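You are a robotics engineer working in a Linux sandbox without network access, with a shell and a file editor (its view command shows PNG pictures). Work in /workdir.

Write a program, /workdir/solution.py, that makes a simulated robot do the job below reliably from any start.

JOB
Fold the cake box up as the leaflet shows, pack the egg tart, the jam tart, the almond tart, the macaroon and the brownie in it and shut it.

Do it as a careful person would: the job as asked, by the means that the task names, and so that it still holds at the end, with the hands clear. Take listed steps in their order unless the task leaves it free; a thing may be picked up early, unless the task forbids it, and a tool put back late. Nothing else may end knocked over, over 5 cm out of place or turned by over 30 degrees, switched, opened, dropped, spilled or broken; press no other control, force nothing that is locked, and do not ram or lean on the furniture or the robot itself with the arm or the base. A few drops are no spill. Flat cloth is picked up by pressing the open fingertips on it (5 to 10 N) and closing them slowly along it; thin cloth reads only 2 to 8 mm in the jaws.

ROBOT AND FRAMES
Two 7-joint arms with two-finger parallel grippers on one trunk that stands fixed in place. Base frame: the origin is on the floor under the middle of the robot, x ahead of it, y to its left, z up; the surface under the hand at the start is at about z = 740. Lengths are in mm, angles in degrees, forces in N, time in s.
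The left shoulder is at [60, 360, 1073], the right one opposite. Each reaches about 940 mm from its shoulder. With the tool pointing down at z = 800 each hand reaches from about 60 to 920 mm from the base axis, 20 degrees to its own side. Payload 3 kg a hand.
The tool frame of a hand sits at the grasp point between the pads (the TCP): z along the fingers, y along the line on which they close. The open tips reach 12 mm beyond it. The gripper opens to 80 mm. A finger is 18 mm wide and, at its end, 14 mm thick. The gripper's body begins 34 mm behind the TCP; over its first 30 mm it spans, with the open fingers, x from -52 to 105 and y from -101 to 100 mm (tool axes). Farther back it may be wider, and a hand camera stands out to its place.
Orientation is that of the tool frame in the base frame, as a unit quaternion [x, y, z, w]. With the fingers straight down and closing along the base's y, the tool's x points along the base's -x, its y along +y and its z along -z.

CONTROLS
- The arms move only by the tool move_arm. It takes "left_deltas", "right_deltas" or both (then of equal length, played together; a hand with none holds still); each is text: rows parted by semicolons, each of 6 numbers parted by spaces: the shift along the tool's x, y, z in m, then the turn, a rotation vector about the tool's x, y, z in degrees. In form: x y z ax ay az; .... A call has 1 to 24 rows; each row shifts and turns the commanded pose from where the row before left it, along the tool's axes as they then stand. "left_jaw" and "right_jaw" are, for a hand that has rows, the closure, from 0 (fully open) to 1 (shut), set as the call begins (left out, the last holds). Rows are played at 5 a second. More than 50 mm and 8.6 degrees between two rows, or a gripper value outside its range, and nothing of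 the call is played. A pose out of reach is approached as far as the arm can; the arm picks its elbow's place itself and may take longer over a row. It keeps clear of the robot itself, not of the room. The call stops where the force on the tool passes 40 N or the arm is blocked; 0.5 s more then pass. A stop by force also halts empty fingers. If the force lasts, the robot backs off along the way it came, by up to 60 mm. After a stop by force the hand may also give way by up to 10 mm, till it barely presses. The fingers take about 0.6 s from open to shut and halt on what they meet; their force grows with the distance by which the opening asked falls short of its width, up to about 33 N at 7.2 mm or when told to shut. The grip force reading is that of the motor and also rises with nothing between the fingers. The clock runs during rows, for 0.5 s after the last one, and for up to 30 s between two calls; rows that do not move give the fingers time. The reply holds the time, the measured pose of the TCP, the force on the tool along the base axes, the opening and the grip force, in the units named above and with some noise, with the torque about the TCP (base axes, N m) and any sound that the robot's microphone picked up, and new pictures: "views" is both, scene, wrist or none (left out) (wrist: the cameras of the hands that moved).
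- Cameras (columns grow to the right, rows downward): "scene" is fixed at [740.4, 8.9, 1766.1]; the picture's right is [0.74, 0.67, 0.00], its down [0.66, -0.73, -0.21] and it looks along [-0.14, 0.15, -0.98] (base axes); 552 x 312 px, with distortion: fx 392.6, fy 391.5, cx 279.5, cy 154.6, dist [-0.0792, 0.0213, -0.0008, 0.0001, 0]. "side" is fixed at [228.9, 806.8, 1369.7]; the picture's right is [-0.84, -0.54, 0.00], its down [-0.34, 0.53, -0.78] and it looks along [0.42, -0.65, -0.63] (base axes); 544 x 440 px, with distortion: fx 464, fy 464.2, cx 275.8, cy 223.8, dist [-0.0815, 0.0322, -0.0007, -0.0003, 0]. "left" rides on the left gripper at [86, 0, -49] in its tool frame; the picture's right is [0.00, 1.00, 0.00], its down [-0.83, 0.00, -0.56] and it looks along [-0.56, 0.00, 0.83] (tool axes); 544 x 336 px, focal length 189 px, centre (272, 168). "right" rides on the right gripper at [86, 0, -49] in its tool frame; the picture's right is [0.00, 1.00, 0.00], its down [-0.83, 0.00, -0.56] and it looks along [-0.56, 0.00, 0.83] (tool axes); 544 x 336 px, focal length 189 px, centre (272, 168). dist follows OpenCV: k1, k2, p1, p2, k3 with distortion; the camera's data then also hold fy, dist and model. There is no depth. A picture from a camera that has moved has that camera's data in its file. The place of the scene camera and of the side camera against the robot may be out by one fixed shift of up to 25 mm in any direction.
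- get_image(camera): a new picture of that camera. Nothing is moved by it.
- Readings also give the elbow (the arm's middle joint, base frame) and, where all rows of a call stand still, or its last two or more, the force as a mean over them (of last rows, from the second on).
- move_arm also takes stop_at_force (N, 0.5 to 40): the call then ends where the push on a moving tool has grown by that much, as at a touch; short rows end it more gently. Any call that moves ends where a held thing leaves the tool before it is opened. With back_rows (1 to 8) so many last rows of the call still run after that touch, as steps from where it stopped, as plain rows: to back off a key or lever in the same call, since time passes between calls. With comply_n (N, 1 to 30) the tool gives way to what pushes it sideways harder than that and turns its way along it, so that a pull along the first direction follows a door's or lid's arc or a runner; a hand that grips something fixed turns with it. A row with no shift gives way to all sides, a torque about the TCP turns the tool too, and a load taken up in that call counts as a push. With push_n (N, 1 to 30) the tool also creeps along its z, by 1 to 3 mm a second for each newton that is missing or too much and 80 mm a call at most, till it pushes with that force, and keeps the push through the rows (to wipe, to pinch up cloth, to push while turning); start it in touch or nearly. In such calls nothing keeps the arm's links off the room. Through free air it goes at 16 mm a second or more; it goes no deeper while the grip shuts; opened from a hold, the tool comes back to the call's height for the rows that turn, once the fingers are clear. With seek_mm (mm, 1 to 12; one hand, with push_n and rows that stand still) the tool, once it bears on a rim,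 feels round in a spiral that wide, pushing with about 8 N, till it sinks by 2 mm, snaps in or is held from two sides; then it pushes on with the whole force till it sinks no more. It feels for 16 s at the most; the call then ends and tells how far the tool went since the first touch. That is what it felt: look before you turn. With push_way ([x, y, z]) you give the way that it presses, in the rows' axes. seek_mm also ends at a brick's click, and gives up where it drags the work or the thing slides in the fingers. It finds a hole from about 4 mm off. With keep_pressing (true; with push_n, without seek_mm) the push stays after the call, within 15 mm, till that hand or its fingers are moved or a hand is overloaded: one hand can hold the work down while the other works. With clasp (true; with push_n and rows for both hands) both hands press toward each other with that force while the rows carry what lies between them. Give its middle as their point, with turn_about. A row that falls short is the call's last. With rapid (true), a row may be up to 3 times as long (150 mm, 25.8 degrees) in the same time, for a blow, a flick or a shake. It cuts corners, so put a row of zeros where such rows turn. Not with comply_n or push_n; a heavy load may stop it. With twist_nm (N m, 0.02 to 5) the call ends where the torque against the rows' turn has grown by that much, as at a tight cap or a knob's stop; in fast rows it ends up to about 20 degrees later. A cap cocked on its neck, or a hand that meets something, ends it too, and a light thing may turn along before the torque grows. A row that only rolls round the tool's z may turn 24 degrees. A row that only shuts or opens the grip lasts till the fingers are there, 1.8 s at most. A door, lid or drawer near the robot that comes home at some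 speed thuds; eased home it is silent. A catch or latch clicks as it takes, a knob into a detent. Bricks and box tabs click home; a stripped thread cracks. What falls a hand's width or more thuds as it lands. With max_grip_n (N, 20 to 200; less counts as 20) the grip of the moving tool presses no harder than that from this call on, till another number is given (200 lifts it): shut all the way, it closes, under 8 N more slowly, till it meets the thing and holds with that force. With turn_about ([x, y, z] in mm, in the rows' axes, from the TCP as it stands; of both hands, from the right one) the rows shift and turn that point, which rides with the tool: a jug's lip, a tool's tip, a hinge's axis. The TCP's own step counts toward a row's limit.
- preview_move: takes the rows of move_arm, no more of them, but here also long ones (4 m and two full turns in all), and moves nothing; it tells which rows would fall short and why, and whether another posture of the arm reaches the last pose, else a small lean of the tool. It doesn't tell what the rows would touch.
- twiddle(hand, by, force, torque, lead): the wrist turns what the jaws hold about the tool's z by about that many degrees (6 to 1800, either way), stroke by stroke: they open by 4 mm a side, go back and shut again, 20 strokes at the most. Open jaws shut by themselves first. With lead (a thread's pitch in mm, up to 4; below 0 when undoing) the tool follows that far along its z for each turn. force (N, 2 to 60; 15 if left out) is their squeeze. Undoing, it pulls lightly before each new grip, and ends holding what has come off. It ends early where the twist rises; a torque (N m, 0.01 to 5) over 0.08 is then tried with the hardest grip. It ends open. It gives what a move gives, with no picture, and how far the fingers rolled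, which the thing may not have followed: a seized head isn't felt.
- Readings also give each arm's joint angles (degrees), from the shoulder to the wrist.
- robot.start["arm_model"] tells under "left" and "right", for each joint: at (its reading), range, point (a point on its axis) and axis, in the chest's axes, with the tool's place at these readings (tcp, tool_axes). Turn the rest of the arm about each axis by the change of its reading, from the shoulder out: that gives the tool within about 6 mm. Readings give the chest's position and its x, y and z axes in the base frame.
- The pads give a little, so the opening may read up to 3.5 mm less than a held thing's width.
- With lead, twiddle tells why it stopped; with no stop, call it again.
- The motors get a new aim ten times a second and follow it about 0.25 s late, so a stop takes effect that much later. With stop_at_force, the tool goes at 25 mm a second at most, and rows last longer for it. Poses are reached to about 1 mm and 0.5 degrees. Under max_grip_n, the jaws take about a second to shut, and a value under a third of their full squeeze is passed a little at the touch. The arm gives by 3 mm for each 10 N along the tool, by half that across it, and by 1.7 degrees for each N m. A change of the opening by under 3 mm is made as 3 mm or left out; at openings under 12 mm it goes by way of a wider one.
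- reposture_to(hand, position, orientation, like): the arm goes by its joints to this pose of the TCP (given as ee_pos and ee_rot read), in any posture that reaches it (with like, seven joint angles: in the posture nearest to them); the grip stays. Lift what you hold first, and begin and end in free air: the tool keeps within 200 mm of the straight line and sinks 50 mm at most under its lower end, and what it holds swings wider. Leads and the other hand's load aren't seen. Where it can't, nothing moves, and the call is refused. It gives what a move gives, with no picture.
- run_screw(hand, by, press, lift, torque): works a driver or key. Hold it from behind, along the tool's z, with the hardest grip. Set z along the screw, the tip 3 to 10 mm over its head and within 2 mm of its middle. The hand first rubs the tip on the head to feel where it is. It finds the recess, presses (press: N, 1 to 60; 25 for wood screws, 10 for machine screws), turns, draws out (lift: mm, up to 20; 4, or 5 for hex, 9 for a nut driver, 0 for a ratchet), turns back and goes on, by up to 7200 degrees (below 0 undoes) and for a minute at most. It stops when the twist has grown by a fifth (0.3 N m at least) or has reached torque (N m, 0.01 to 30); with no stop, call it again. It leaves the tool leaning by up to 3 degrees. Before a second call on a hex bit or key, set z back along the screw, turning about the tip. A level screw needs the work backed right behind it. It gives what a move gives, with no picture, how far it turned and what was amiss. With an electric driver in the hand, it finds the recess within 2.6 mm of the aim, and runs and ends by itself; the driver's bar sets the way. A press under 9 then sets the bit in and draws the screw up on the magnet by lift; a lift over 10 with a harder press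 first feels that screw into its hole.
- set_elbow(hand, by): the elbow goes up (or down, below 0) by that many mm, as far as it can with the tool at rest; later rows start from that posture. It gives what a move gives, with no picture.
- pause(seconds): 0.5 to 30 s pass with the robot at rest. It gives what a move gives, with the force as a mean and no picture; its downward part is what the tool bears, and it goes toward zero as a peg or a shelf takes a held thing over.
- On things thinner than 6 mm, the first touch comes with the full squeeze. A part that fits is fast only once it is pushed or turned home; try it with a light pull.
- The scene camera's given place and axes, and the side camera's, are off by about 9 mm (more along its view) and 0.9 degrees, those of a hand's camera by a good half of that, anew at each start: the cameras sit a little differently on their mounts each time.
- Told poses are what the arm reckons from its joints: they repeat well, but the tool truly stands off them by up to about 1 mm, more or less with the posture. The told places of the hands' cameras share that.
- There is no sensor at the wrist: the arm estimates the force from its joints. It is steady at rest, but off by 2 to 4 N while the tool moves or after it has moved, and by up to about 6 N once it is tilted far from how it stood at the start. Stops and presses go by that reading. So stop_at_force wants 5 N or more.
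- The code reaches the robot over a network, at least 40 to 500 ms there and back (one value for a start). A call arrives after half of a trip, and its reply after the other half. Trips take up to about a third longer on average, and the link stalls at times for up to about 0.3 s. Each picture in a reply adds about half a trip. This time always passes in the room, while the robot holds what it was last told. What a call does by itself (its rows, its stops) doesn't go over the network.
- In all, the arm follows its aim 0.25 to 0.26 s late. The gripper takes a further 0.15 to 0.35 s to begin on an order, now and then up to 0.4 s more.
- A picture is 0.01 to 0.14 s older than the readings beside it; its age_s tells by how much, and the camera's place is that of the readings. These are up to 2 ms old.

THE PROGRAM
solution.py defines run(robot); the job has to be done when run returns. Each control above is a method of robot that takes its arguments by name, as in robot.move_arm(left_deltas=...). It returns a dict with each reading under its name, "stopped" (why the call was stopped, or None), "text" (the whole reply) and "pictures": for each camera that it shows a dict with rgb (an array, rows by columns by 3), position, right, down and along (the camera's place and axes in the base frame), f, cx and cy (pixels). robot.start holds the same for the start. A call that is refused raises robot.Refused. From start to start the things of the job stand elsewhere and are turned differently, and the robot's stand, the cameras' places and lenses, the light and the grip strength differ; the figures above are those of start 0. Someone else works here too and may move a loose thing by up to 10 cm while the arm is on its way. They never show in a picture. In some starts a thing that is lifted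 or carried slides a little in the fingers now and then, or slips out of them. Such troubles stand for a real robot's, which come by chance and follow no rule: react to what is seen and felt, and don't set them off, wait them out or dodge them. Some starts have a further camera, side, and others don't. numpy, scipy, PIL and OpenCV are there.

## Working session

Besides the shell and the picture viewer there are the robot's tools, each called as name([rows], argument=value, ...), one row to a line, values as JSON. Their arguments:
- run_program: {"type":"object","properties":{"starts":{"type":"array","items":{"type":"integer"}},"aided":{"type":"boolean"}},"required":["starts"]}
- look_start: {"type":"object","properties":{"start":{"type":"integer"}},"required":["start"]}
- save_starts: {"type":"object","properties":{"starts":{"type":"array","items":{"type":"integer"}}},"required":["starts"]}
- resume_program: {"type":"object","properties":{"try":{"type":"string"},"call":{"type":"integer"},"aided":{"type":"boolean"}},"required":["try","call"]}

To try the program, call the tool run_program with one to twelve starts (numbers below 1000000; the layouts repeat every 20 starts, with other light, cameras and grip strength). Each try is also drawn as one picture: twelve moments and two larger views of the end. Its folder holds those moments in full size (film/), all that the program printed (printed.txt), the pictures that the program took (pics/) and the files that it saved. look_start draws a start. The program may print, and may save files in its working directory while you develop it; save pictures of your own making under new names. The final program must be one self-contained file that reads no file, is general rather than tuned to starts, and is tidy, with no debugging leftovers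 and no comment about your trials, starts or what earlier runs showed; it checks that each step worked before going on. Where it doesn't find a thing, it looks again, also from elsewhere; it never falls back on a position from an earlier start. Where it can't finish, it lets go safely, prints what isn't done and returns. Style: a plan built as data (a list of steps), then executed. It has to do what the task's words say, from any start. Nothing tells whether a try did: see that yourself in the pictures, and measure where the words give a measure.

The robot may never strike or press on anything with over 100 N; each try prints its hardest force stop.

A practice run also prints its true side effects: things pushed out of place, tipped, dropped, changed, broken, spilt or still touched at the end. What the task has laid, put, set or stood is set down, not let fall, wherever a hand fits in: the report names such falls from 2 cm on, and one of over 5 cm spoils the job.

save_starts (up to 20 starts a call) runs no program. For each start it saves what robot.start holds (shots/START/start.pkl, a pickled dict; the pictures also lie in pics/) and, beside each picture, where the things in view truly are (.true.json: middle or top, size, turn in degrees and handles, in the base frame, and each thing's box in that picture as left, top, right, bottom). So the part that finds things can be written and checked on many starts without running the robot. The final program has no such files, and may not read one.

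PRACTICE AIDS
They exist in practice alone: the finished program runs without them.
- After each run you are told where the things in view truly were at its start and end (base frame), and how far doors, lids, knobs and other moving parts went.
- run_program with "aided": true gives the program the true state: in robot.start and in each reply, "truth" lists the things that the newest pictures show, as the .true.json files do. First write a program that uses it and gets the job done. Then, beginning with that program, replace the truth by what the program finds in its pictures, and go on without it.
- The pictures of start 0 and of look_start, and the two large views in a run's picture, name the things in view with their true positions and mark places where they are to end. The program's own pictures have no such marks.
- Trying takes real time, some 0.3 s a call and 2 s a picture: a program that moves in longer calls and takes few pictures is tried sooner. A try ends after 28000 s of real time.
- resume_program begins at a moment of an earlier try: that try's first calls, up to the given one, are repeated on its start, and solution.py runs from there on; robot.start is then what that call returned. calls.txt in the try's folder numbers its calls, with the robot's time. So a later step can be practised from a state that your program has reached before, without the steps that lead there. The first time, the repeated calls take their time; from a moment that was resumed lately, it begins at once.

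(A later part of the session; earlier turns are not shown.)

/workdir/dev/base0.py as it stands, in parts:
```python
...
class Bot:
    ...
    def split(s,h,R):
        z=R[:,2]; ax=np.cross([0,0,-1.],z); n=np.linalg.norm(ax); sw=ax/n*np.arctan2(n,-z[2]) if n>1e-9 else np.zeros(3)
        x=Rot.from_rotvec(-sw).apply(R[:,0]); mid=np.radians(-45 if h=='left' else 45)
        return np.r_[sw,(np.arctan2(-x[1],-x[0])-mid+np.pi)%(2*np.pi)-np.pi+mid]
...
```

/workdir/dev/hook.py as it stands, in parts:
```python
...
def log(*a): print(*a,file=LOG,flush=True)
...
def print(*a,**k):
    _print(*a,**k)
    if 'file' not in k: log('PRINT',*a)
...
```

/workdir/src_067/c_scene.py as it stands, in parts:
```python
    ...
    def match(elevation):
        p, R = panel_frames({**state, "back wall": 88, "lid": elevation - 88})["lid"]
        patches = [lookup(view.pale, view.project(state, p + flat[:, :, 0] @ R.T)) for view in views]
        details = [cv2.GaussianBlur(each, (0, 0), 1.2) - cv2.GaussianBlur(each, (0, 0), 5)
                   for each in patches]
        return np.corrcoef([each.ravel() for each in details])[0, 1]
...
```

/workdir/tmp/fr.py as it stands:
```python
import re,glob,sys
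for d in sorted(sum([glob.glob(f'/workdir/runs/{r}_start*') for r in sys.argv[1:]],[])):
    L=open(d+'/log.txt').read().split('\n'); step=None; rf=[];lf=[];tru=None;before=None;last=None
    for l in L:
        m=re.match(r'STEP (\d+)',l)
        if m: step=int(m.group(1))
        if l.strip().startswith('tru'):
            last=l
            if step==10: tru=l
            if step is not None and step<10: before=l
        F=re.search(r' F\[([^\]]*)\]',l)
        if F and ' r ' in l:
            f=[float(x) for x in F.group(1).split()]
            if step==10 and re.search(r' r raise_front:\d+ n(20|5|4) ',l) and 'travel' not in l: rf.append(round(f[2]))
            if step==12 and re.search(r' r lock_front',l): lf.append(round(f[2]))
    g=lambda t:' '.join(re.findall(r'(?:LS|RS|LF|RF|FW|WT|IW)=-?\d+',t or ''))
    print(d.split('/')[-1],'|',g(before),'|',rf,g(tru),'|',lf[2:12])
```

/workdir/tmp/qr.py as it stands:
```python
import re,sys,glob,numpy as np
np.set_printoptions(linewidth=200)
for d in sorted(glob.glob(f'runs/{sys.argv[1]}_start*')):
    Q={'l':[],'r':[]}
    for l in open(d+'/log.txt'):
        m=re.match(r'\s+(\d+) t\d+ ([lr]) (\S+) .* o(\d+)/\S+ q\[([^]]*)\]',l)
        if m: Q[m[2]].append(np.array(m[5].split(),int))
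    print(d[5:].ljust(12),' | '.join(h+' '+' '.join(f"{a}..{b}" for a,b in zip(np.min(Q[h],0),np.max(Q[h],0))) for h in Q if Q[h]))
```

run_program(starts=[14,15,16,17,18,19], aided=true)

```text
start 14: the program ran to its end; ended at 1108 s after 589 calls; force stops 0; side effects: none; picture: runs/074_start14/film.png
truly, at the start (base frame, mm): cake box middle [598.0, 71.0, 741.0], turned 8.0 degrees; egg tart middle [775.0, -253.0, 761.0], turned 97.0 degrees; cake box inside top [598.0, 73.0, 743.0], turned 8.0 degrees; jam tart middle [765.0, -170.0, 761.0], turned 101.0 degrees; almond tart middle [690.0, -263.0, 761.0], turned 105.0 degrees; macaroon middle [680.0, -180.0, 762.0], turned 109.0 degrees; brownie middle [601.0, -231.0, 761.0], turned 113.0 degrees; cake box back wall middle [582.0, 186.0, 741.0], turned to -0.0 degrees (shut 90.0, open 0.0); cake box left back ear middle [473.0, 170.0, 741.0], turned to 0.0 degrees (shut 90.0, open 0.0); cake box lid middle [567.0, 295.0, 741.0], turned to 0.0 degrees (shut 90.0, open 0.0); cake box right back ear middle [692.0, 200.0, 741.0], turned to 0.0 degrees (shut 90.0, open 0.0); cake box left lid wing middle [467.0, 284.0, 741.0], turned to 0.0 degrees (shut 90.0, open 0.0); cake box right lid wing middle [666.0, 312.0, 741.0], turned to 0.0 degrees (shut 90.0, open 0.0); cake box left side middle [489.0, 56.0, 741.0], turned to 0.0 degrees (shut 90.0, open 0.0); brown pastry board middle [685.0, -221.0, 745.0], turned 97.0 degrees; cake box right side middle [708.0, 86.0, 741.0], turned to 0.0 degrees (shut 90.0, open 0.0)
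truly, at the end (base frame, mm): cake box middle [565.0, 107.0, 741.0], turned -1.0 degrees; egg tart middle [525.0, 116.0, 754.0], turned 105.0 degrees; cake box inside top [565.0, 108.0, 743.0], turned -1.0 degrees; jam tart middle [610.0, 115.0, 754.0], turned 103.0 degrees; almond tart middle [567.0, 161.0, 754.0], turned 103.0 degrees; macaroon middle [532.0, 62.0, 755.0], turned 109.0 degrees; brownie middle [597.0, 59.0, 754.0], turned 89.0 degrees; cake box back wall middle [566.0, 199.0, 766.0], turned to 88.2 degrees (shut 90.0, open 0.0); brown pastry board middle [685.0, -221.0, 745.0], turned 97.0 degrees; cake box left back ear middle [506.0, 196.0, 766.0], turned to 89.5 degrees (shut 90.0, open 0.0); cake box lid middle [565.0, 113.0, 786.0], turned to 94.0 degrees (shut 90.0, open 0.0); cake box wall top middle [564.0, 18.0, 790.0], turned to 82.2 degrees (shut 90.0, open 0.0); cake box front wall middle [563.0, 15.0, 766.0], turned to 89.5 degrees (shut 90.0, open 0.0); cake box inner wall middle [564.0, 22.0, 767.0], turned to 96.8 degrees (shut 90.0, open 0.0); cake box left front ear middle [506.0, 19.0, 766.0], turned to 89.6 degrees (shut 90.0, open 0.0); cake box left lid wing middle [483.0, 112.0, 767.0], turned to 91.6 degrees (shut 90.0, open 0.0)
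truly, parts that move: cake box back wall turns from 90 (shut) to 0 (open) degrees: -0 at the start, -1.8 to 90.6 on the way, 88.2 at the end; cake box left back ear turns from 90 (shut) to 0 (open) degrees: 0 at the start, -11.9 to 170.7 on the way, 89.5 at the end; cake box lid turns from 90 (shut) to 0 (open) degrees: 0 at the start, -4.5 to 94 on the way, 94 at the end; cake box right back ear turns from 90 (shut) to 0 (open) degrees: 0 at the start, -10.6 to 172 on the way, 90.5 at the end; cake box left lid wing turns from 90 (shut) to 0 (open) degrees: 0 at the start, 0 to 161.6 on the way, 91.6 at the end; cake box right lid wing turns from 90 (shut) to 0 (open) degrees: 0 at the start, 0 to 157.9 on the way, 89.3 at the end; cake box left side turns from 90 (shut) to 0 (open) degrees: 0 at the start, 0 to 143.6 on the way, 89.8 at the end; cake box right side turns from 90 (shut) to 0 (open) degrees: 0 at the start, 0 to 142.8 on the way, 89.6 at the end
Could not pack the egg tart: the egg tart is not in the fingers
done, calls 589

start 15: the program ran to its end; ended at 1187 s after 595 calls; force stops 0; side effects: none; picture: runs/074_start15/film.png
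truly, at the start (base frame, mm): cake box middle [637.0, 223.0, 741.0], turned -2.0 degrees; egg tart middle [548.0, -30.0, 761.0], turned -91.0 degrees; cake box inside top [637.0, 224.0, 743.0], turned -2.0 degrees; jam tart middle [547.0, -114.0, 761.0], turned -87.0 degrees; almond tart middle [633.0, -32.0, 761.0], turned -83.0 degrees; macaroon middle [632.0, -116.0, 762.0], turned -79.0 degrees; brownie middle [718.0, -75.0, 761.0], turned -75.0 degrees; cake box left side middle [527.0, 227.0, 741.0], turned to 0.0 degrees (shut 90.0, open 0.0); cake box back wall middle [642.0, 338.0, 741.0], turned to -0.0 degrees (shut 90.0, open 0.0); cake box left back ear middle [532.0, 343.0, 741.0], turned to 0.0 degrees (shut 90.0, open 0.0); cake box right side middle [748.0, 218.0, 741.0], turned to 0.0 degrees (shut 90.0, open 0.0); cake box front wall middle [632.0, 107.0, 741.0], turned to -0.0 degrees (shut 90.0, open 0.0); cake box right back ear middle [753.0, 333.0, 741.0], turned to 0.0 degrees (shut 90.0, open 0.0); cake box left front ear middle [522.0, 110.0, 741.0], turned to -0.0 degrees (shut 90.0, open 0.0); cake box lid middle [647.0, 449.0, 741.0], turned to 0.0 degrees (shut 90.0, open 0.0); cake box left lid wing middle [546.0, 456.0, 741.0], turned to 0.0 degrees (shut 90.0, open 0.0)
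truly, at the end (base frame, mm): cake box middle [563.0, 139.0, 741.0], turned 2.0 degrees; egg tart middle [523.0, 146.0, 754.0], turned -159.0 degrees; cake box inside top [563.0, 141.0, 743.0], turned 2.0 degrees; jam tart middle [601.0, 148.0, 754.0], turned -11.0 degrees; almond tart middle [561.0, 194.0, 754.0], turned -79.0 degrees; macaroon middle [532.0, 92.0, 755.0], turned -76.0 degrees; brownie middle [598.0, 95.0, 754.0], turned -88.0 degrees; cake box back wall middle [559.0, 232.0, 766.0], turned to 87.7 degrees (shut 90.0, open 0.0); brown pastry board middle [633.0, -74.0, 745.0], turned -91.0 degrees; cake box right back ear middle [619.0, 229.0, 766.0], turned to 89.7 degrees (shut 90.0, open 0.0); cake box left back ear middle [500.0, 225.0, 765.0], turned to 89.4 degrees (shut 90.0, open 0.0); blue saucer middle [720.0, -300.0, 758.0], turned -90.0 degrees; cake box lid middle [562.0, 146.0, 787.0], turned to 93.8 degrees (shut 90.0, open 0.0); cake box wall top middle [566.0, 51.0, 790.0], turned to 82.1 degrees (shut 90.0, open 0.0); cake box front wall middle [566.0, 47.0, 766.0], turned to 89.5 degrees (shut 90.0, open 0.0); cake box inner wall middle [565.0, 54.0, 767.0], turned to 97.0 degrees (shut 90.0, open 0.0)
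truly, parts that move: cake box left side turns from 90 (shut) to 0 (open) degrees: 0 at the start, 0 to 144.7 on the way, 89.9 at the end; cake box back wall turns from 90 (shut) to 0 (open) degrees: -0 at the start, -1.8 to 90.5 on the way, 87.7 at the end; cake box left back ear turns from 90 (shut) to 0 (open) degrees: 0 at the start, -13.9 to 169.7 on the way, 89.4 at the end; cake box right side turns from 90 (shut) to 0 (open) degrees: 0 at the start, 0 to 143.1 on the way, 89.4 at the end; cake box front wall turns from 90 (shut) to 0 (open) degrees: -0 at the start, -0 to 90.9 on the way, 89.5 at the end; cake box right back ear turns from 90 (shut) to 0 (open) degrees: 0 at the start, -11.2 to 170.1 on the way, 89.7 at the end; cake box left front ear turns from 90 (shut) to 0 (open) degrees: -0 at the start, -13.8 to 160.1 on the way, 89.6 at the end; cake box lid turns from 90 (shut) to 0 (open) degrees: 0 at the start, -4.3 to 93.8 on the way, 93.8 at the end
Could not fold up the back wall: the box is not to be made out
done, calls 595

start 16: the program ran to its end; ended at 1109 s after 552 calls; force stops 0; side effects: none; picture: runs/074_start16/film.png
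truly, at the start (base frame, mm): cake box middle [696.0, 121.0, 741.0], turned -14.0 degrees; egg tart middle [565.0, -138.0, 761.0], turned -90.0 degrees; cake box inside top [696.0, 123.0, 743.0], turned -14.0 degrees; jam tart middle [565.0, -222.0, 761.0], turned -86.0 degrees; almond tart middle [650.0, -138.0, 761.0], turned -82.0 degrees; macaroon middle [650.0, -222.0, 762.0], turned -78.0 degrees; brownie middle [735.0, -180.0, 761.0], turned -74.0 degrees; cake box left side middle [589.0, 148.0, 741.0], turned to 0.0 degrees (shut 90.0, open 0.0); brown pastry board middle [650.0, -180.0, 745.0], turned -90.0 degrees; cake box left back ear middle [617.0, 260.0, 741.0], turned to 0.0 degrees (shut 90.0, open 0.0); cake box left front ear middle [561.0, 34.0, 741.0], turned to -0.0 degrees (shut 90.0, open 0.0); cake box back wall middle [724.0, 234.0, 741.0], turned to -0.0 degrees (shut 90.0, open 0.0); cake box front wall middle [668.0, 9.0, 741.0], turned to -0.0 degrees (shut 90.0, open 0.0); blue saucer middle [770.0, -400.0, 758.0], turned -90.0 degrees; cake box wall top middle [662.0, -18.0, 741.0], turned to -0.0 degrees (shut 90.0, open 0.0); cake box left lid wing middle [653.0, 368.0, 741.0], turned to 0.0 degrees (shut 90.0, open 0.0)
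truly, at the end (base frame, mm): cake box middle [597.0, 106.0, 741.0], turned -1.0 degrees; egg tart middle [558.0, 114.0, 754.0], turned -79.0 degrees; cake box inside top [597.0, 107.0, 743.0], turned -1.0 degrees; jam tart middle [641.0, 113.0, 754.0], turned -83.0 degrees; almond tart middle [599.0, 158.0, 754.0], turned -82.0 degrees; macaroon middle [564.0, 59.0, 755.0], turned -79.0 degrees; brownie middle [631.0, 59.0, 754.0], turned -91.0 degrees; brown pastry board middle [650.0, -180.0, 745.0], turned -90.0 degrees; cake box back wall middle [598.0, 198.0, 766.0], turned to 87.8 degrees (shut 90.0, open 0.0); cake box left back ear middle [539.0, 195.0, 766.0], turned to 89.4 degrees (shut 90.0, open 0.0); cake box right back ear middle [658.0, 193.0, 766.0], turned to 89.7 degrees (shut 90.0, open 0.0); cake box lid middle [597.0, 112.0, 786.0], turned to 94.2 degrees (shut 90.0, open 0.0); cake box wall top middle [596.0, 17.0, 790.0], turned to 82.1 degrees (shut 90.0, open 0.0); cake box front wall middle [596.0, 14.0, 766.0], turned to 89.5 degrees (shut 90.0, open 0.0); cake box inner wall middle [597.0, 21.0, 767.0], turned to 97.0 degrees (shut 90.0, open 0.0); cake box left front ear middle [539.0, 18.0, 766.0], turned to 89.6 degrees (shut 90.0, open 0.0)
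truly, parts that move: cake box left side turns from 90 (shut) to 0 (open) degrees: 0 at the start, 0 to 142.8 on the way, 89.8 at the end; cake box left back ear turns from 90 (shut) to 0 (open) degrees: 0 at the start, -10.3 to 168.3 on the way, 89.4 at the end; cake box left front ear turns from 90 (shut) to 0 (open) degrees: -0 at the start, -10.2 to 159.9 on the way, 89.6 at the end; cake box back wall turns from 90 (shut) to 0 (open) degrees: -0 at the start, -1.8 to 90.6 on the way, 87.8 at the end; cake box front wall turns from 90 (shut) to 0 (open) degrees: -0 at the start, -0 to 90.8 on the way, 89.5 at the end; cake box wall top turns from 90 (shut) to 0 (open) degrees: -0 at the start, -0 to 97.7 on the way, 82.1 at the end; cake box left lid wing turns from 90 (shut) to 0 (open) degrees: 0 at the start, 0 to 162.8 on the way, 93.2 at the end; cake box inner wall turns from 90 (shut) to 0 (open) degrees: 0 at the start, 0 to 107.7 on the way, 97 at the end
done, calls 552

start 17: the program ran to its end; ended at 964 s after 562 calls; force stops 0; side effects: none; picture: runs/074_start17/film.png
truly, at the start (base frame, mm): cake box middle [558.0, 112.0, 741.0], turned -12.0 degrees; egg tart middle [507.0, -133.0, 761.0], turned -93.0 degrees; cake box inside top [559.0, 114.0, 743.0], turned -12.0 degrees; jam tart middle [503.0, -217.0, 761.0], turned -89.0 degrees; almond tart middle [592.0, -137.0, 761.0], turned -85.0 degrees; macaroon middle [588.0, -221.0, 762.0], turned -81.0 degrees; brownie middle [675.0, -183.0, 761.0], turned -77.0 degrees; cake box back wall middle [582.0, 226.0, 741.0], turned to -0.0 degrees (shut 90.0, open 0.0); cake box left side middle [450.0, 134.0, 741.0], turned to 0.0 degrees (shut 90.0, open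 0.0); cake box right side middle [667.0, 90.0, 741.0], turned to 0.0 degrees (shut 90.0, open 0.0); cake box left back ear middle [473.0, 247.0, 741.0], turned to 0.0 degrees (shut 90.0, open 0.0); cake box front wall middle [535.0, -1.0, 741.0], turned to -0.0 degrees (shut 90.0, open 0.0); cake box right back ear middle [690.0, 203.0, 741.0], turned to 0.0 degrees (shut 90.0, open 0.0); cake box wall top middle [530.0, -28.0, 741.0], turned to -0.0 degrees (shut 90.0, open 0.0); cake box left front ear middle [427.0, 19.0, 741.0], turned to -0.0 degrees (shut 90.0, open 0.0); brown pastry board middle [590.0, -179.0, 745.0], turned -93.0 degrees
truly, at the end (base frame, mm): cake box middle [560.0, 105.0, 741.0], turned -2.0 degrees; egg tart middle [520.0, 116.0, 754.0], turned -86.0 degrees; cake box inside top [560.0, 107.0, 743.0], turned -2.0 degrees; jam tart middle [604.0, 113.0, 754.0], turned -88.0 degrees; almond tart middle [564.0, 160.0, 754.0], turned -86.0 degrees; macaroon middle [526.0, 61.0, 755.0], turned -83.0 degrees; brownie middle [591.0, 59.0, 754.0], turned -92.0 degrees; brown pastry board middle [590.0, -179.0, 745.0], turned -93.0 degrees; cake box back wall middle [563.0, 198.0, 766.0], turned to 88.0 degrees (shut 90.0, open 0.0); cake box right back ear middle [623.0, 191.0, 766.0], turned to 90.4 degrees (shut 90.0, open 0.0); cake box left back ear middle [503.0, 195.0, 766.0], turned to 89.4 degrees (shut 90.0, open 0.0); cake box lid middle [560.0, 112.0, 786.0], turned to 94.2 degrees (shut 90.0, open 0.0); cake box wall top middle [558.0, 17.0, 790.0], turned to 82.2 degrees (shut 90.0, open 0.0); cake box front wall middle [557.0, 13.0, 766.0], turned to 89.5 degrees (shut 90.0, open 0.0); cake box inner wall middle [558.0, 20.0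, 767.0], turned to 96.9 degrees (shut 90.0, open 0.0); cake box right lid wing middle [642.0, 107.0, 767.0], turned to 89.5 degrees (shut 90.0, open 0.0)
truly, parts that move: cake box back wall turns from 90 (shut) to 0 (open) degrees: -0 at the start, -1.8 to 90.5 on the way, 88 at the end; cake box left side turns from 90 (shut) to 0 (open) degrees: 0 at the start, 0 to 145.1 on the way, 89.6 at the end; cake box right side turns from 90 (shut) to 0 (open) degrees: 0 at the start, 0 to 142.8 on the way, 89.5 at the end; cake box left back ear turns from 90 (shut) to 0 (open) degrees: 0 at the start, -15.3 to 171.1 on the way, 89.4 at the end; cake box front wall turns from 90 (shut) to 0 (open) degrees: -0 at the start, -0 to 90.9 on the way, 89.5 at the end; cake box right back ear turns from 90 (shut) to 0 (open) degrees: 0 at the start, -10.7 to 169 on the way, 90.4 at the end; cake box wall top turns from 90 (shut) to 0 (open) degrees: -0 at the start, -0 to 97.7 on the way, 82.2 at the end; cake box left front ear turns from 90 (shut) to 0 (open) degrees: -0 at the start, -15.2 to 160.5 on the way, 89.6 at the end
done, calls 562

start 18: the program ran to its end; ended at 1032 s after 571 calls; force stops 0; side effects: none; picture: runs/074_start18/film.png
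truly, at the start (base frame, mm): cake box middle [716.0, 162.0, 741.0], turned 7.0 degrees; egg tart middle [751.0, -206.0, 761.0], turned 94.0 degrees; cake box inside top [715.0, 163.0, 743.0], turned 7.0 degrees; jam tart middle [745.0, -123.0, 761.0], turned 98.0 degrees; almond tart middle [666.0, -213.0, 761.0], turned 102.0 degrees; macaroon middle [660.0, -129.0, 762.0], turned 106.0 degrees; brownie middle [578.0, -178.0, 761.0], turned 110.0 degrees; cake box left side middle [606.0, 149.0, 741.0], turned to 0.0 degrees (shut 90.0, open 0.0); cake box left back ear middle [593.0, 263.0, 741.0], turned to 0.0 degrees (shut 90.0, open 0.0); cake box left front ear middle [619.0, 32.0, 741.0], turned to -0.0 degrees (shut 90.0, open 0.0); red napkin middle [668.0, -527.0, 768.0], its own corners [[647.0, -497.0, 741.0], [666.0, -651.0, 741.0], [764.0, -463.0, 767.0], [682.0, -378.0, 749.0]], 21% lying open; cake box back wall middle [702.0, 277.0, 741.0], turned to -0.0 degrees (shut 90.0, open 0.0); cake box front wall middle [729.0, 47.0, 741.0], turned to -0.0 degrees (shut 90.0, open 0.0); cake box wall top middle [732.0, 19.0, 741.0], turned to -0.0 degrees (shut 90.0, open 0.0); brown pastry board middle [663.0, -171.0, 745.0], turned 94.0 degrees; blue saucer middle [820.0, -350.0, 758.0], turned -90.0 degrees
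truly, at the end (base frame, mm): cake box middle [597.0, 108.0, 741.0], turned 0.0 degrees; cake box inside top [597.0, 109.0, 743.0], turned 0.0 degrees; almond tart middle [596.0, 162.0, 754.0], turned 102.0 degrees; macaroon middle [565.0, 63.0, 755.0], turned 107.0 degrees; brownie middle [630.0, 62.0, 754.0], turned 90.0 degrees; brown pastry board middle [663.0, -171.0, 745.0], turned 94.0 degrees; cake box back wall middle [597.0, 200.0, 766.0], turned to 87.8 degrees (shut 90.0, open 0.0); cake box right back ear middle [656.0, 196.0, 766.0], turned to 89.9 degrees (shut 90.0, open 0.0); cake box left back ear middle [537.0, 196.0, 766.0], turned to 89.4 degrees (shut 90.0, open 0.0); cake box lid middle [597.0, 115.0, 786.0], turned to 94.3 degrees (shut 90.0, open 0.0); cake box wall top middle [597.0, 19.0, 790.0], turned to 82.0 degrees (shut 90.0, open 0.0); cake box front wall middle [597.0, 16.0, 766.0], turned to 89.5 degrees (shut 90.0, open 0.0); cake box inner wall middle [597.0, 23.0, 767.0], turned to 97.1 degrees (shut 90.0, open 0.0); cake box right lid wing middle [678.0, 112.0, 767.0], turned to 91.0 degrees (shut 90.0, open 0.0); cake box left front ear middle [540.0, 19.0, 766.0], turned to 89.6 degrees (shut 90.0, open 0.0); cake box left lid wing middle [515.0, 112.0, 767.0], turned to 89.9 degrees (shut 90.0, open 0.0)
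truly, parts that move: cake box left side turns from 90 (shut) to 0 (open) degrees: 0 at the start, 0 to 144.7 on the way, 89.8 at the end; cake box left back ear turns from 90 (shut) to 0 (open) degrees: 0 at the start, -14.3 to 171.5 on the way, 89.4 at the end; cake box left front ear turns from 90 (shut) to 0 (open) degrees: -0 at the start, -14.2 to 159.3 on the way, 89.6 at the end; cake box back wall turns from 90 (shut) to 0 (open) degrees: -0 at the start, -0.1 to 90.5 on the way, 87.8 at the end; cake box front wall turns from 90 (shut) to 0 (open) degrees: -0 at the start, -0 to 90.8 on the way, 89.5 at the end; cake box wall top turns from 90 (shut) to 0 (open) degrees: -0 at the start, -0 to 97.6 on the way, 82 at the end; cake box inner wall turns from 90 (shut) to 0 (open) degrees: 0 at the start, 0 to 107.6 on the way, 97.1 at the end; cake box right front ear turns from 90 (shut) to 0 (open) degrees: -0 at the start, -10.5 to 157.8 on the way, 89.6 at the end
done, calls 571

start 19: the program ran to its end; ended at 991 s after 568 calls; force stops 0; side effects: none; picture: runs/074_start19/film.png
truly, at the start (base frame, mm): cake box middle [644.0, 59.0, 741.0], turned 0.0 degrees; egg tart middle [523.0, -188.0, 761.0], turned -89.0 degrees; cake box inside top [644.0, 61.0, 743.0], turned 0.0 degrees; jam tart middle [525.0, -272.0, 761.0], turned -85.0 degrees; almond tart middle [608.0, -186.0, 761.0], turned -81.0 degrees; macaroon middle [610.0, -270.0, 762.0], turned -77.0 degrees; brownie middle [694.0, -227.0, 761.0], turned -73.0 degrees; cake box back wall middle [643.0, 175.0, 741.0], turned to -0.0 degrees (shut 90.0, open 0.0); cake box left back ear middle [533.0, 174.0, 741.0], turned to 0.0 degrees (shut 90.0,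 open 0.0); cake box left side middle [533.0, 59.0, 741.0], turned to 0.0 degrees (shut 90.0, open 0.0); cake box right back ear middle [754.0, 175.0, 741.0], turned to 0.0 degrees (shut 90.0, open 0.0); cake box lid middle [643.0, 286.0, 741.0], turned to 0.0 degrees (shut 90.0, open 0.0); cake box right side middle [754.0, 60.0, 741.0], turned to 0.0 degrees (shut 90.0, open 0.0); red napkin middle [568.0, -627.0, 768.0], its own corners [[547.0, -597.0, 741.0], [566.0, -751.0, 741.0], [664.0, -563.0, 767.0], [582.0, -478.0, 749.0]], 21% lying open; cake box left lid wing middle [542.0, 289.0, 741.0], turned to 0.0 degrees (shut 90.0, open 0.0); cake box front wall middle [644.0, -56.0, 741.0], turned to -0.0 degrees (shut 90.0, open 0.0)
truly, at the end (base frame, mm): cake box middle [562.0, 107.0, 741.0], turned -1.0 degrees; egg tart middle [521.0, 118.0, 754.0], turned -80.0 degrees; cake box inside top [562.0, 109.0, 743.0], turned -1.0 degrees; jam tart middle [605.0, 115.0, 754.0], turned -83.0 degrees; almond tart middle [564.0, 159.0, 754.0], turned -82.0 degrees; macaroon middle [529.0, 62.0, 755.0], turned -78.0 degrees; brownie middle [594.0, 61.0, 754.0], turned -91.0 degrees; brown pastry board middle [609.0, -228.0, 745.0], turned -89.0 degrees; cake box back wall middle [563.0, 199.0, 766.0], turned to 88.1 degrees (shut 90.0, open 0.0); cake box right back ear middle [623.0, 194.0, 766.0], turned to 90.4 degrees (shut 90.0, open 0.0); cake box left back ear middle [504.0, 196.0, 766.0], turned to 89.5 degrees (shut 90.0, open 0.0); cake box lid middle [562.0, 113.0, 787.0], turned to 93.8 degrees (shut 90.0, open 0.0); cake box wall top middle [560.0, 18.0, 790.0], turned to 81.7 degrees (shut 90.0, open 0.0); cake box front wall middle [560.0, 15.0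, 766.0], turned to 89.5 degrees (shut 90.0, open 0.0); cake box inner wall middle [560.0, 22.0, 767.0], turned to 97.4 degrees (shut 90.0, open 0.0); cake box right lid wing middle [644.0, 110.0, 768.0], turned to 89.5 degrees (shut 90.0, open 0.0)
truly, parts that move: cake box back wall turns from 90 (shut) to 0 (open) degrees: -0 at the start, -1.8 to 90.6 on the way, 88.1 at the end; cake box left back ear turns from 90 (shut) to 0 (open) degrees: 0 at the start, -14.1 to 169.6 on the way, 89.5 at the end; cake box left side turns from 90 (shut) to 0 (open) degrees: 0 at the start, 0 to 144.4 on the way, 89.8 at the end; cake box right back ear turns from 90 (shut) to 0 (open) degrees: 0 at the start, -10.4 to 171.1 on the way, 90.4 at the end; cake box lid turns from 90 (shut) to 0 (open) degrees: 0 at the start, -4 to 93.8 on the way, 93.8 at the end; cake box right side turns from 90 (shut) to 0 (open) degrees: 0 at the start, 0 to 142.7 on the way, 89.5 at the end; cake box left lid wing turns from 90 (shut) to 0 (open) degrees: 0 at the start, 0 to 161.9 on the way, 91.6 at the end; cake box front wall turns from 90 (shut) to 0 (open) degrees: -0 at the start, -0 to 90.7 on the way, 89.5 at the end
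done, calls 568
```

```bash
cd /workdir && ./sm 074 | cut -c1-170; python3 tmp/qr.py 074 | cut -c1-90; python3 tmp/fr.py 074; grep -c unwind runs/074*/log.txt; cat > tmp/pk.py <<'EOF'
import re,glob,sys,numpy as np
for d in sorted(glob.glob(f'/workdir/runs/{sys.argv[1]}_start*')):
    step=None; top={}
    for l in open(d+'/log.txt'):
        m=re.match(r'STEP (\d+)',l)
        if m: step=int(m[1])
        F=re.search(r' F\[([^\]]*)\]',l)
        if F: top[step]=max(top.get(step,0),np.linalg.norm([float(x) for x in F[1].split()]))
    print(d.split('/')[-1],' '.join(f'{k}:{v:.0f}' for k,v in top.items() if v>22))
EOF
python3 tmp/pk.py 074
```

```text
== 074_start14: 692 lines, last STEP 23 call 550 t1018 shut the lid
  s18 PRINT Could not pack the egg tart: the egg tart is not in the fingers
  s23 LID elevation 182.0 tru [565.0, 107.0, 741.0] -1.0 tilt0 FW=90 IW=97 LF=90 LW=92 LS=90 LID=94 FL=86 WT=82
  s23 PRINT done, calls 589
== 074_start15: 694 lines, last STEP 23 call 554 t1088 shut the lid
  s13 PRINT Could not fold up the back wall: the box is not to be made out
  s23 LID elevation 182.0 tru [563.0, 139.0, 741.0] 2.0 tilt0 FW=90 IW=97 LF=90 LW=92 LS=90 LID=94 FL=86 WT=82
  s23 PRINT done, calls 595
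== 074_start16: 647 lines, last STEP 23 call 513 t1012 shut the lid
  s23 LID elevation 182.0 tru [597.0, 106.0, 741.0] -1.0 tilt0 FW=90 IW=97 LF=90 LW=93 LS=90 LID=94 FL=86 WT=82
  s23 PRINT done, calls 552
== 074_start17: 657 lines, last STEP 23 call 523 t878 shut the lid
  s23 LID elevation 183.0 tru [560.0, 105.0, 741.0] -2.0 tilt0 FW=90 IW=97 LF=90 LW=92 LS=90 LID=94 FL=86 WT=82
  s23 PRINT done, calls 562
== 074_start18: 669 lines, last STEP 23 call 532 t944 shut the lid
  s23 LID elevation 183.0 tru [597.0, 108.0, 741.0] 0.0 tilt0 FW=90 IW=97 LF=90 LW=90 LS=90 LID=94 FL=86 WT=82
  s23 PRINT done, calls 571
== 074_start19: 665 lines, last STEP 23 call 529 t905 shut the lid
  s23 LID elevation 182.0 tru [562.0, 107.0, 741.0] -1.0 tilt0 FW=90 IW=97 LF=90 LW=92 LS=90 LID=94 FL=86 WT=82
  s23 PRINT done, calls 568
074_start14  l -111..75 -40..51 -77..100 88..165 -100..69 -20..87 -130..118 | r -55..76 -1
074_start15  l -140..59 -46..49 -51..135 92..164 -49..77 -23..100 -152..100 | r -53..71 4.
074_start16  l -57..36 -10..54 -24..66 78..159 -70..68 -14..88 -130..100 | r -54..65 3..64
074_start17  l -64..48 -19..50 -36..69 89..167 -72..67 -21..87 -132..106 | r -70..71 -17..
074_start18  l -59..27 -4..54 -23..65 79..153 -68..68 -13..86 -127..110 | r -36..57 10..67
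074_start19  l -56..52 -19..50 -33..65 88..167 -67..68 -19..87 -126..115 | r -69..71 -8..7
074_start14 | LF=84 LS=82 RF=81 RS=80 | [4, 6, 4] FW=50 IW=18 LF=84 LS=82 RF=81 RS=80 WT=51 | [4, 6, 15, 3, 0, 4, 0, 7, 3, -1]
074_start15 | LF=83 LS=83 RF=81 RS=81 | [2, 3, 2] FW=50 IW=19 LF=84 LS=83 RF=81 RS=81 WT=50 | [4, 4, 4, 5, 3, 4, 8, 8, 0, 10]
074_start16 | LF=83 LS=82 RF=82 RS=80 | [5, 4, 3] FW=50 IW=16 LF=83 LS=82 RF=82 RS=80 WT=52 | [3, 4, 12, 3, 6, 4, 5, 4, 0, 11]
074_start17 | LF=82 LS=83 RF=80 RS=80 | [6, 7, 5] FW=50 IW=22 LF=83 LS=83 RF=80 RS=80 WT=46 | [4, 4, 7, 2, 6, 4, 5, 8, 5, 3]
074_start18 | LF=82 LS=82 RF=81 RS=80 | [7, 8, 7] FW=50 IW=16 LF=82 LS=82 RF=81 RS=80 WT=51 | [4, 7, 15, 4, 3, 0, 4, 7, 7, 2]
074_start19 | LF=82 LS=83 RF=80 RS=80 | [5, 7, 2] FW=50 IW=16 LF=83 LS=83 RF=80 RS=80 WT=51 | [0, 6, 12, 0, -2, 0, -2, 0, 4, 2]
runs/074_start14/log.txt:3
runs/074_start15/log.txt:3
runs/074_start16/log.txt:0
runs/074_start17/log.txt:0
runs/074_start18/log.txt:0
runs/074_start19/log.txt:0
074_start14 4:23 5:25 23:22
074_start15 2:23 4:25 5:33
074_start16 4:25 5:24 15:24 23:22
074_start17 4:25 5:29 10:23 12:23 15:26 23:25
074_start18 5:28
074_start19 4:23 5:26 12:22
```

```bash
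cd /workdir && ./lg 074_start15 13 170 | sed -n 1,60p | grep -v " [lr] \(pinch\|heave\|unpinch\|park\)"; grep -h "HELD\|SPOT egg\|PRINT" runs/074_start14/log.txt | cut -c1-150
```

```text
STEP 13 call 307 t657 fold up the back wall
 313 t674 l raise_back:1293 n24 p[-44.3 374.4 123.6] F[-2.7 1.7 0.5] o0/32 
 314 t676 l raise_back:1293 n5 p[-49.1 392.2 47.3] F[-1.3 2.7 0.9] o0/32 
 316 t681 l raise_back:1295 n7 p[-50. 349.9 16.3] F[-1.4 2.3 -0.8] o0/31 
 317 t684 r set_down:863<heave:856<raise_back:1296 n11 p[-87.8 -25.4 40.8] F[0.1 -0. 0.3] o3/41 
 319 t691 l raise_back:1297 n24 p[-50.4 210.3 202.2] F[-1.3 3.9 0.3] o0/32 
 320 t696 l raise_back:1297 n24 p[-50.7 115.3 71.3] F[-1.9 5.3 -0.7] o0/32 
 321 t702 l raise_back:1297 n24 p[-51. 192.5 195.1] F[-1.4 1.9 0.4] o0/32 
 322 t706 l raise_back:1297 n15 p[-49.8 345.1 149.7] F[-0.9 3.3 -0.6] o0/32 
 323 t707 l raise_back:1302 n4 p[-50.1 345.1 260.1] F[-2. 1.9 0.8] o0/32 
 324 t711 l picture:906<look:918 n16 p[-45.1 209.2 259.7] F[-0.4 0.8 -0.1] o0/32 
 325 t711 pic left picture:908<look:918<look_at:937
 326 t713 l picture:906<look:918 n3 p[55.4 210.5 259.1] F[-1.5 0.7 -0.8] o0/32 
 327 t713 pic left picture:908<look:918<look_at:937
 328 t719 l picture:906<look:918 n5 p[-75.5 230.3 329.2] F[-0.2 2.4 -0.1] o0/32 
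 329 t719 pic left picture:908<look:918<look_at:937
 330 t722 l picture:906<look:918 n3 p[24.4 230. 331. ] F[0.4 0.2 -0.1] o0/32 
 331 t722 pic left picture:908<look:918<look_at:937
 332 t727 l picture:906<look:918 n2 p[-23.6 209.5 370.3] F[0.2 -0.5 -0.5] o0/32 
 333 t727 pic left picture:908<look:918<look_at:937
 334 t729 l picture:906<look:918 n3 p[74.8 209.9 368.5] F[-0.1 1.7 0.2] o0/32 
 335 t729 pic left picture:908<look:918<look_at:937
 tru [560.0, 142.0, 742.0] 1.0 BW=30 FW=90 IW=97 LB=89 LF=90 LS=91 RF=90 RS=89 WT=82
PRINT Could not fold up the back wall: the box is not to be made out
 341 t746 l picture:906<look:918 n14 p[-44.6 210.9 259.4] F[1.2 0.1 -1.6] o0/31 
 342 t746 pic left picture:908<look:918<look_at:937
 343 t748 l picture:906<look:918 n3 p[55.4 208.7 259.5] F[-0.4 1.1 -0.5] o0/32 
 344 t748 pic left picture:908<look:918<look_at:937
LOOK est [560.2, 140.5] 1.3 BW=30 FW=89 IW=98 LB=90 LF=90 LS=90 RB=91 RF=90 RS=90 WT=82 agree 0.67 cpu 1.2
 tru [560.0, 140.0, 741.0] 1.0 FW=90 IW=97 LF=90 LID=-1 FL=1 RF=90 WT=82
STEP 14 call 344 t748 fold the right lid wing
 350 t766 l hook_lid_flap:1321<bend:1337 n24 p[87.1 202.4 166.2] F[2.5 3.4 0.1] o80/0 
 351 t768 l hook_lid_flap:1321<bend:1337 n3 p[97.8 197.8 162.9] F[2. 1.2 -0.2] o80/0 
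 352 t771 l hook_lid_flap:1326<bend:1337<fold_lid_flap:1342 n15 p[98.4 239.9 34.3] F[2.4 1.2 3.3] o80/0 
 353 t773 l hook_lid_flap:1327<bend:1337<fold_lid_flap:1342 n5 p[76.6 240.2 34.1] F[4.4 1.2 3. ] o80/1 
 354 t775 l lift_hooked:1037<hook_lid_flap:1331<bend:1337 n5 p[73.8 241.2 23.9] F[3.3 4.3 0.5] o80/1 
 355 t778 l bear_down:834<lift_hooked:1039<hook_lid_flap:1331 n12 p[72.2 241.7 13.6] F[-0.9 4.1 15.6] o79/0 
 356 t780 l drive_over:1027<lift_hooked:1040<hook_lid_flap:1331 n1 p[70.6 241.8 16. ] F[4.9 3.3 15.1] o77/4 
 357 t781 l drive_over:1027<lift_hooked:1040<hook_lid_flap:1331 n1 p[69.6 241.6 17.9] F[3.3 3.3 11.6] o76/0 
 358 t782 l drive_over:1027<lift_hooked:1040<hook_lid_flap:1331 n1 p[67.5 241.5 18.9] F[6.5 4. 15.2] o73/2 
 359 t784 l drive_over:1027<lift_hooked:1040<hook_lid_flap:1331 n1 p[66.2 241.4 21.1] F[3.2 6.7 14.7] o72/0 
 360 t785 l drive_over:1027<lift_hooked:1040<hook_lid_flap:1331 n1 p[63.8 241.3 22.7] F[4.5 3.1 10.9] o69/0 
 361 t786 l drive_over:1027<lift_hooked:1040<hook_lid_flap:1331 n1 p[62.6 241.3 25.1] F[4.5 3.3 15. ] o69/0 
SPOT egg tart [ 772.9 -252.4  750.    -0. ] tru [775.0, -253.0, 761.0] 97.0 0
SPOT egg tart [ 772.1 -250.7  750.    -0. ] tru [775.0, -253.0, 761.0] 97.0 0
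HELD egg tart 0.55 tru [  2.4  -2.6 -35.3] 0
PRINT Could not pack the egg tart: the egg tart is not in the fingers
SPOT egg tart [ 772.9 -252.   750.    -0. ] tru [775.0, -253.0, 761.0] 96.0 0
SPOT egg tart [ 773.4 -251.2  750.    -0. ] tru [775.0, -253.0, 761.0] 96.0 0
HELD egg tart 0.03 tru [  1.5  -1.4 -11.2] 0
HELD egg tart 0.16 tru [  1.4  -0.9 -11.4] 0
SPOT egg tart [523.6 120.3 743.    0. ] tru [525.0, 118.0, 754.0] 105.0 0
HELD jam tart 0.02 tru [  2.7  -0.1 -11.1] 0
HELD jam tart 0.25 tru [  3.1   0.8 -10.4] 0
HELD almond tart 0.03 tru [ -0.2   0.2 -10.4] 0
HELD almond tart 0.13 tru [  0.3   1.  -10.3] 0
HELD macaroon 0.02 tru [ 0.2 -0.7 -9.1] 0
HELD macaroon 0.06 tru [-0.1  0.4 -8.9] 0
HELD brownie 0.02 tru [ -0.2  -0.8 -11.5] 0
HELD brownie 0.15 tru [  0.3  -1.2 -10.9] 0
PRINT done, calls 589
```

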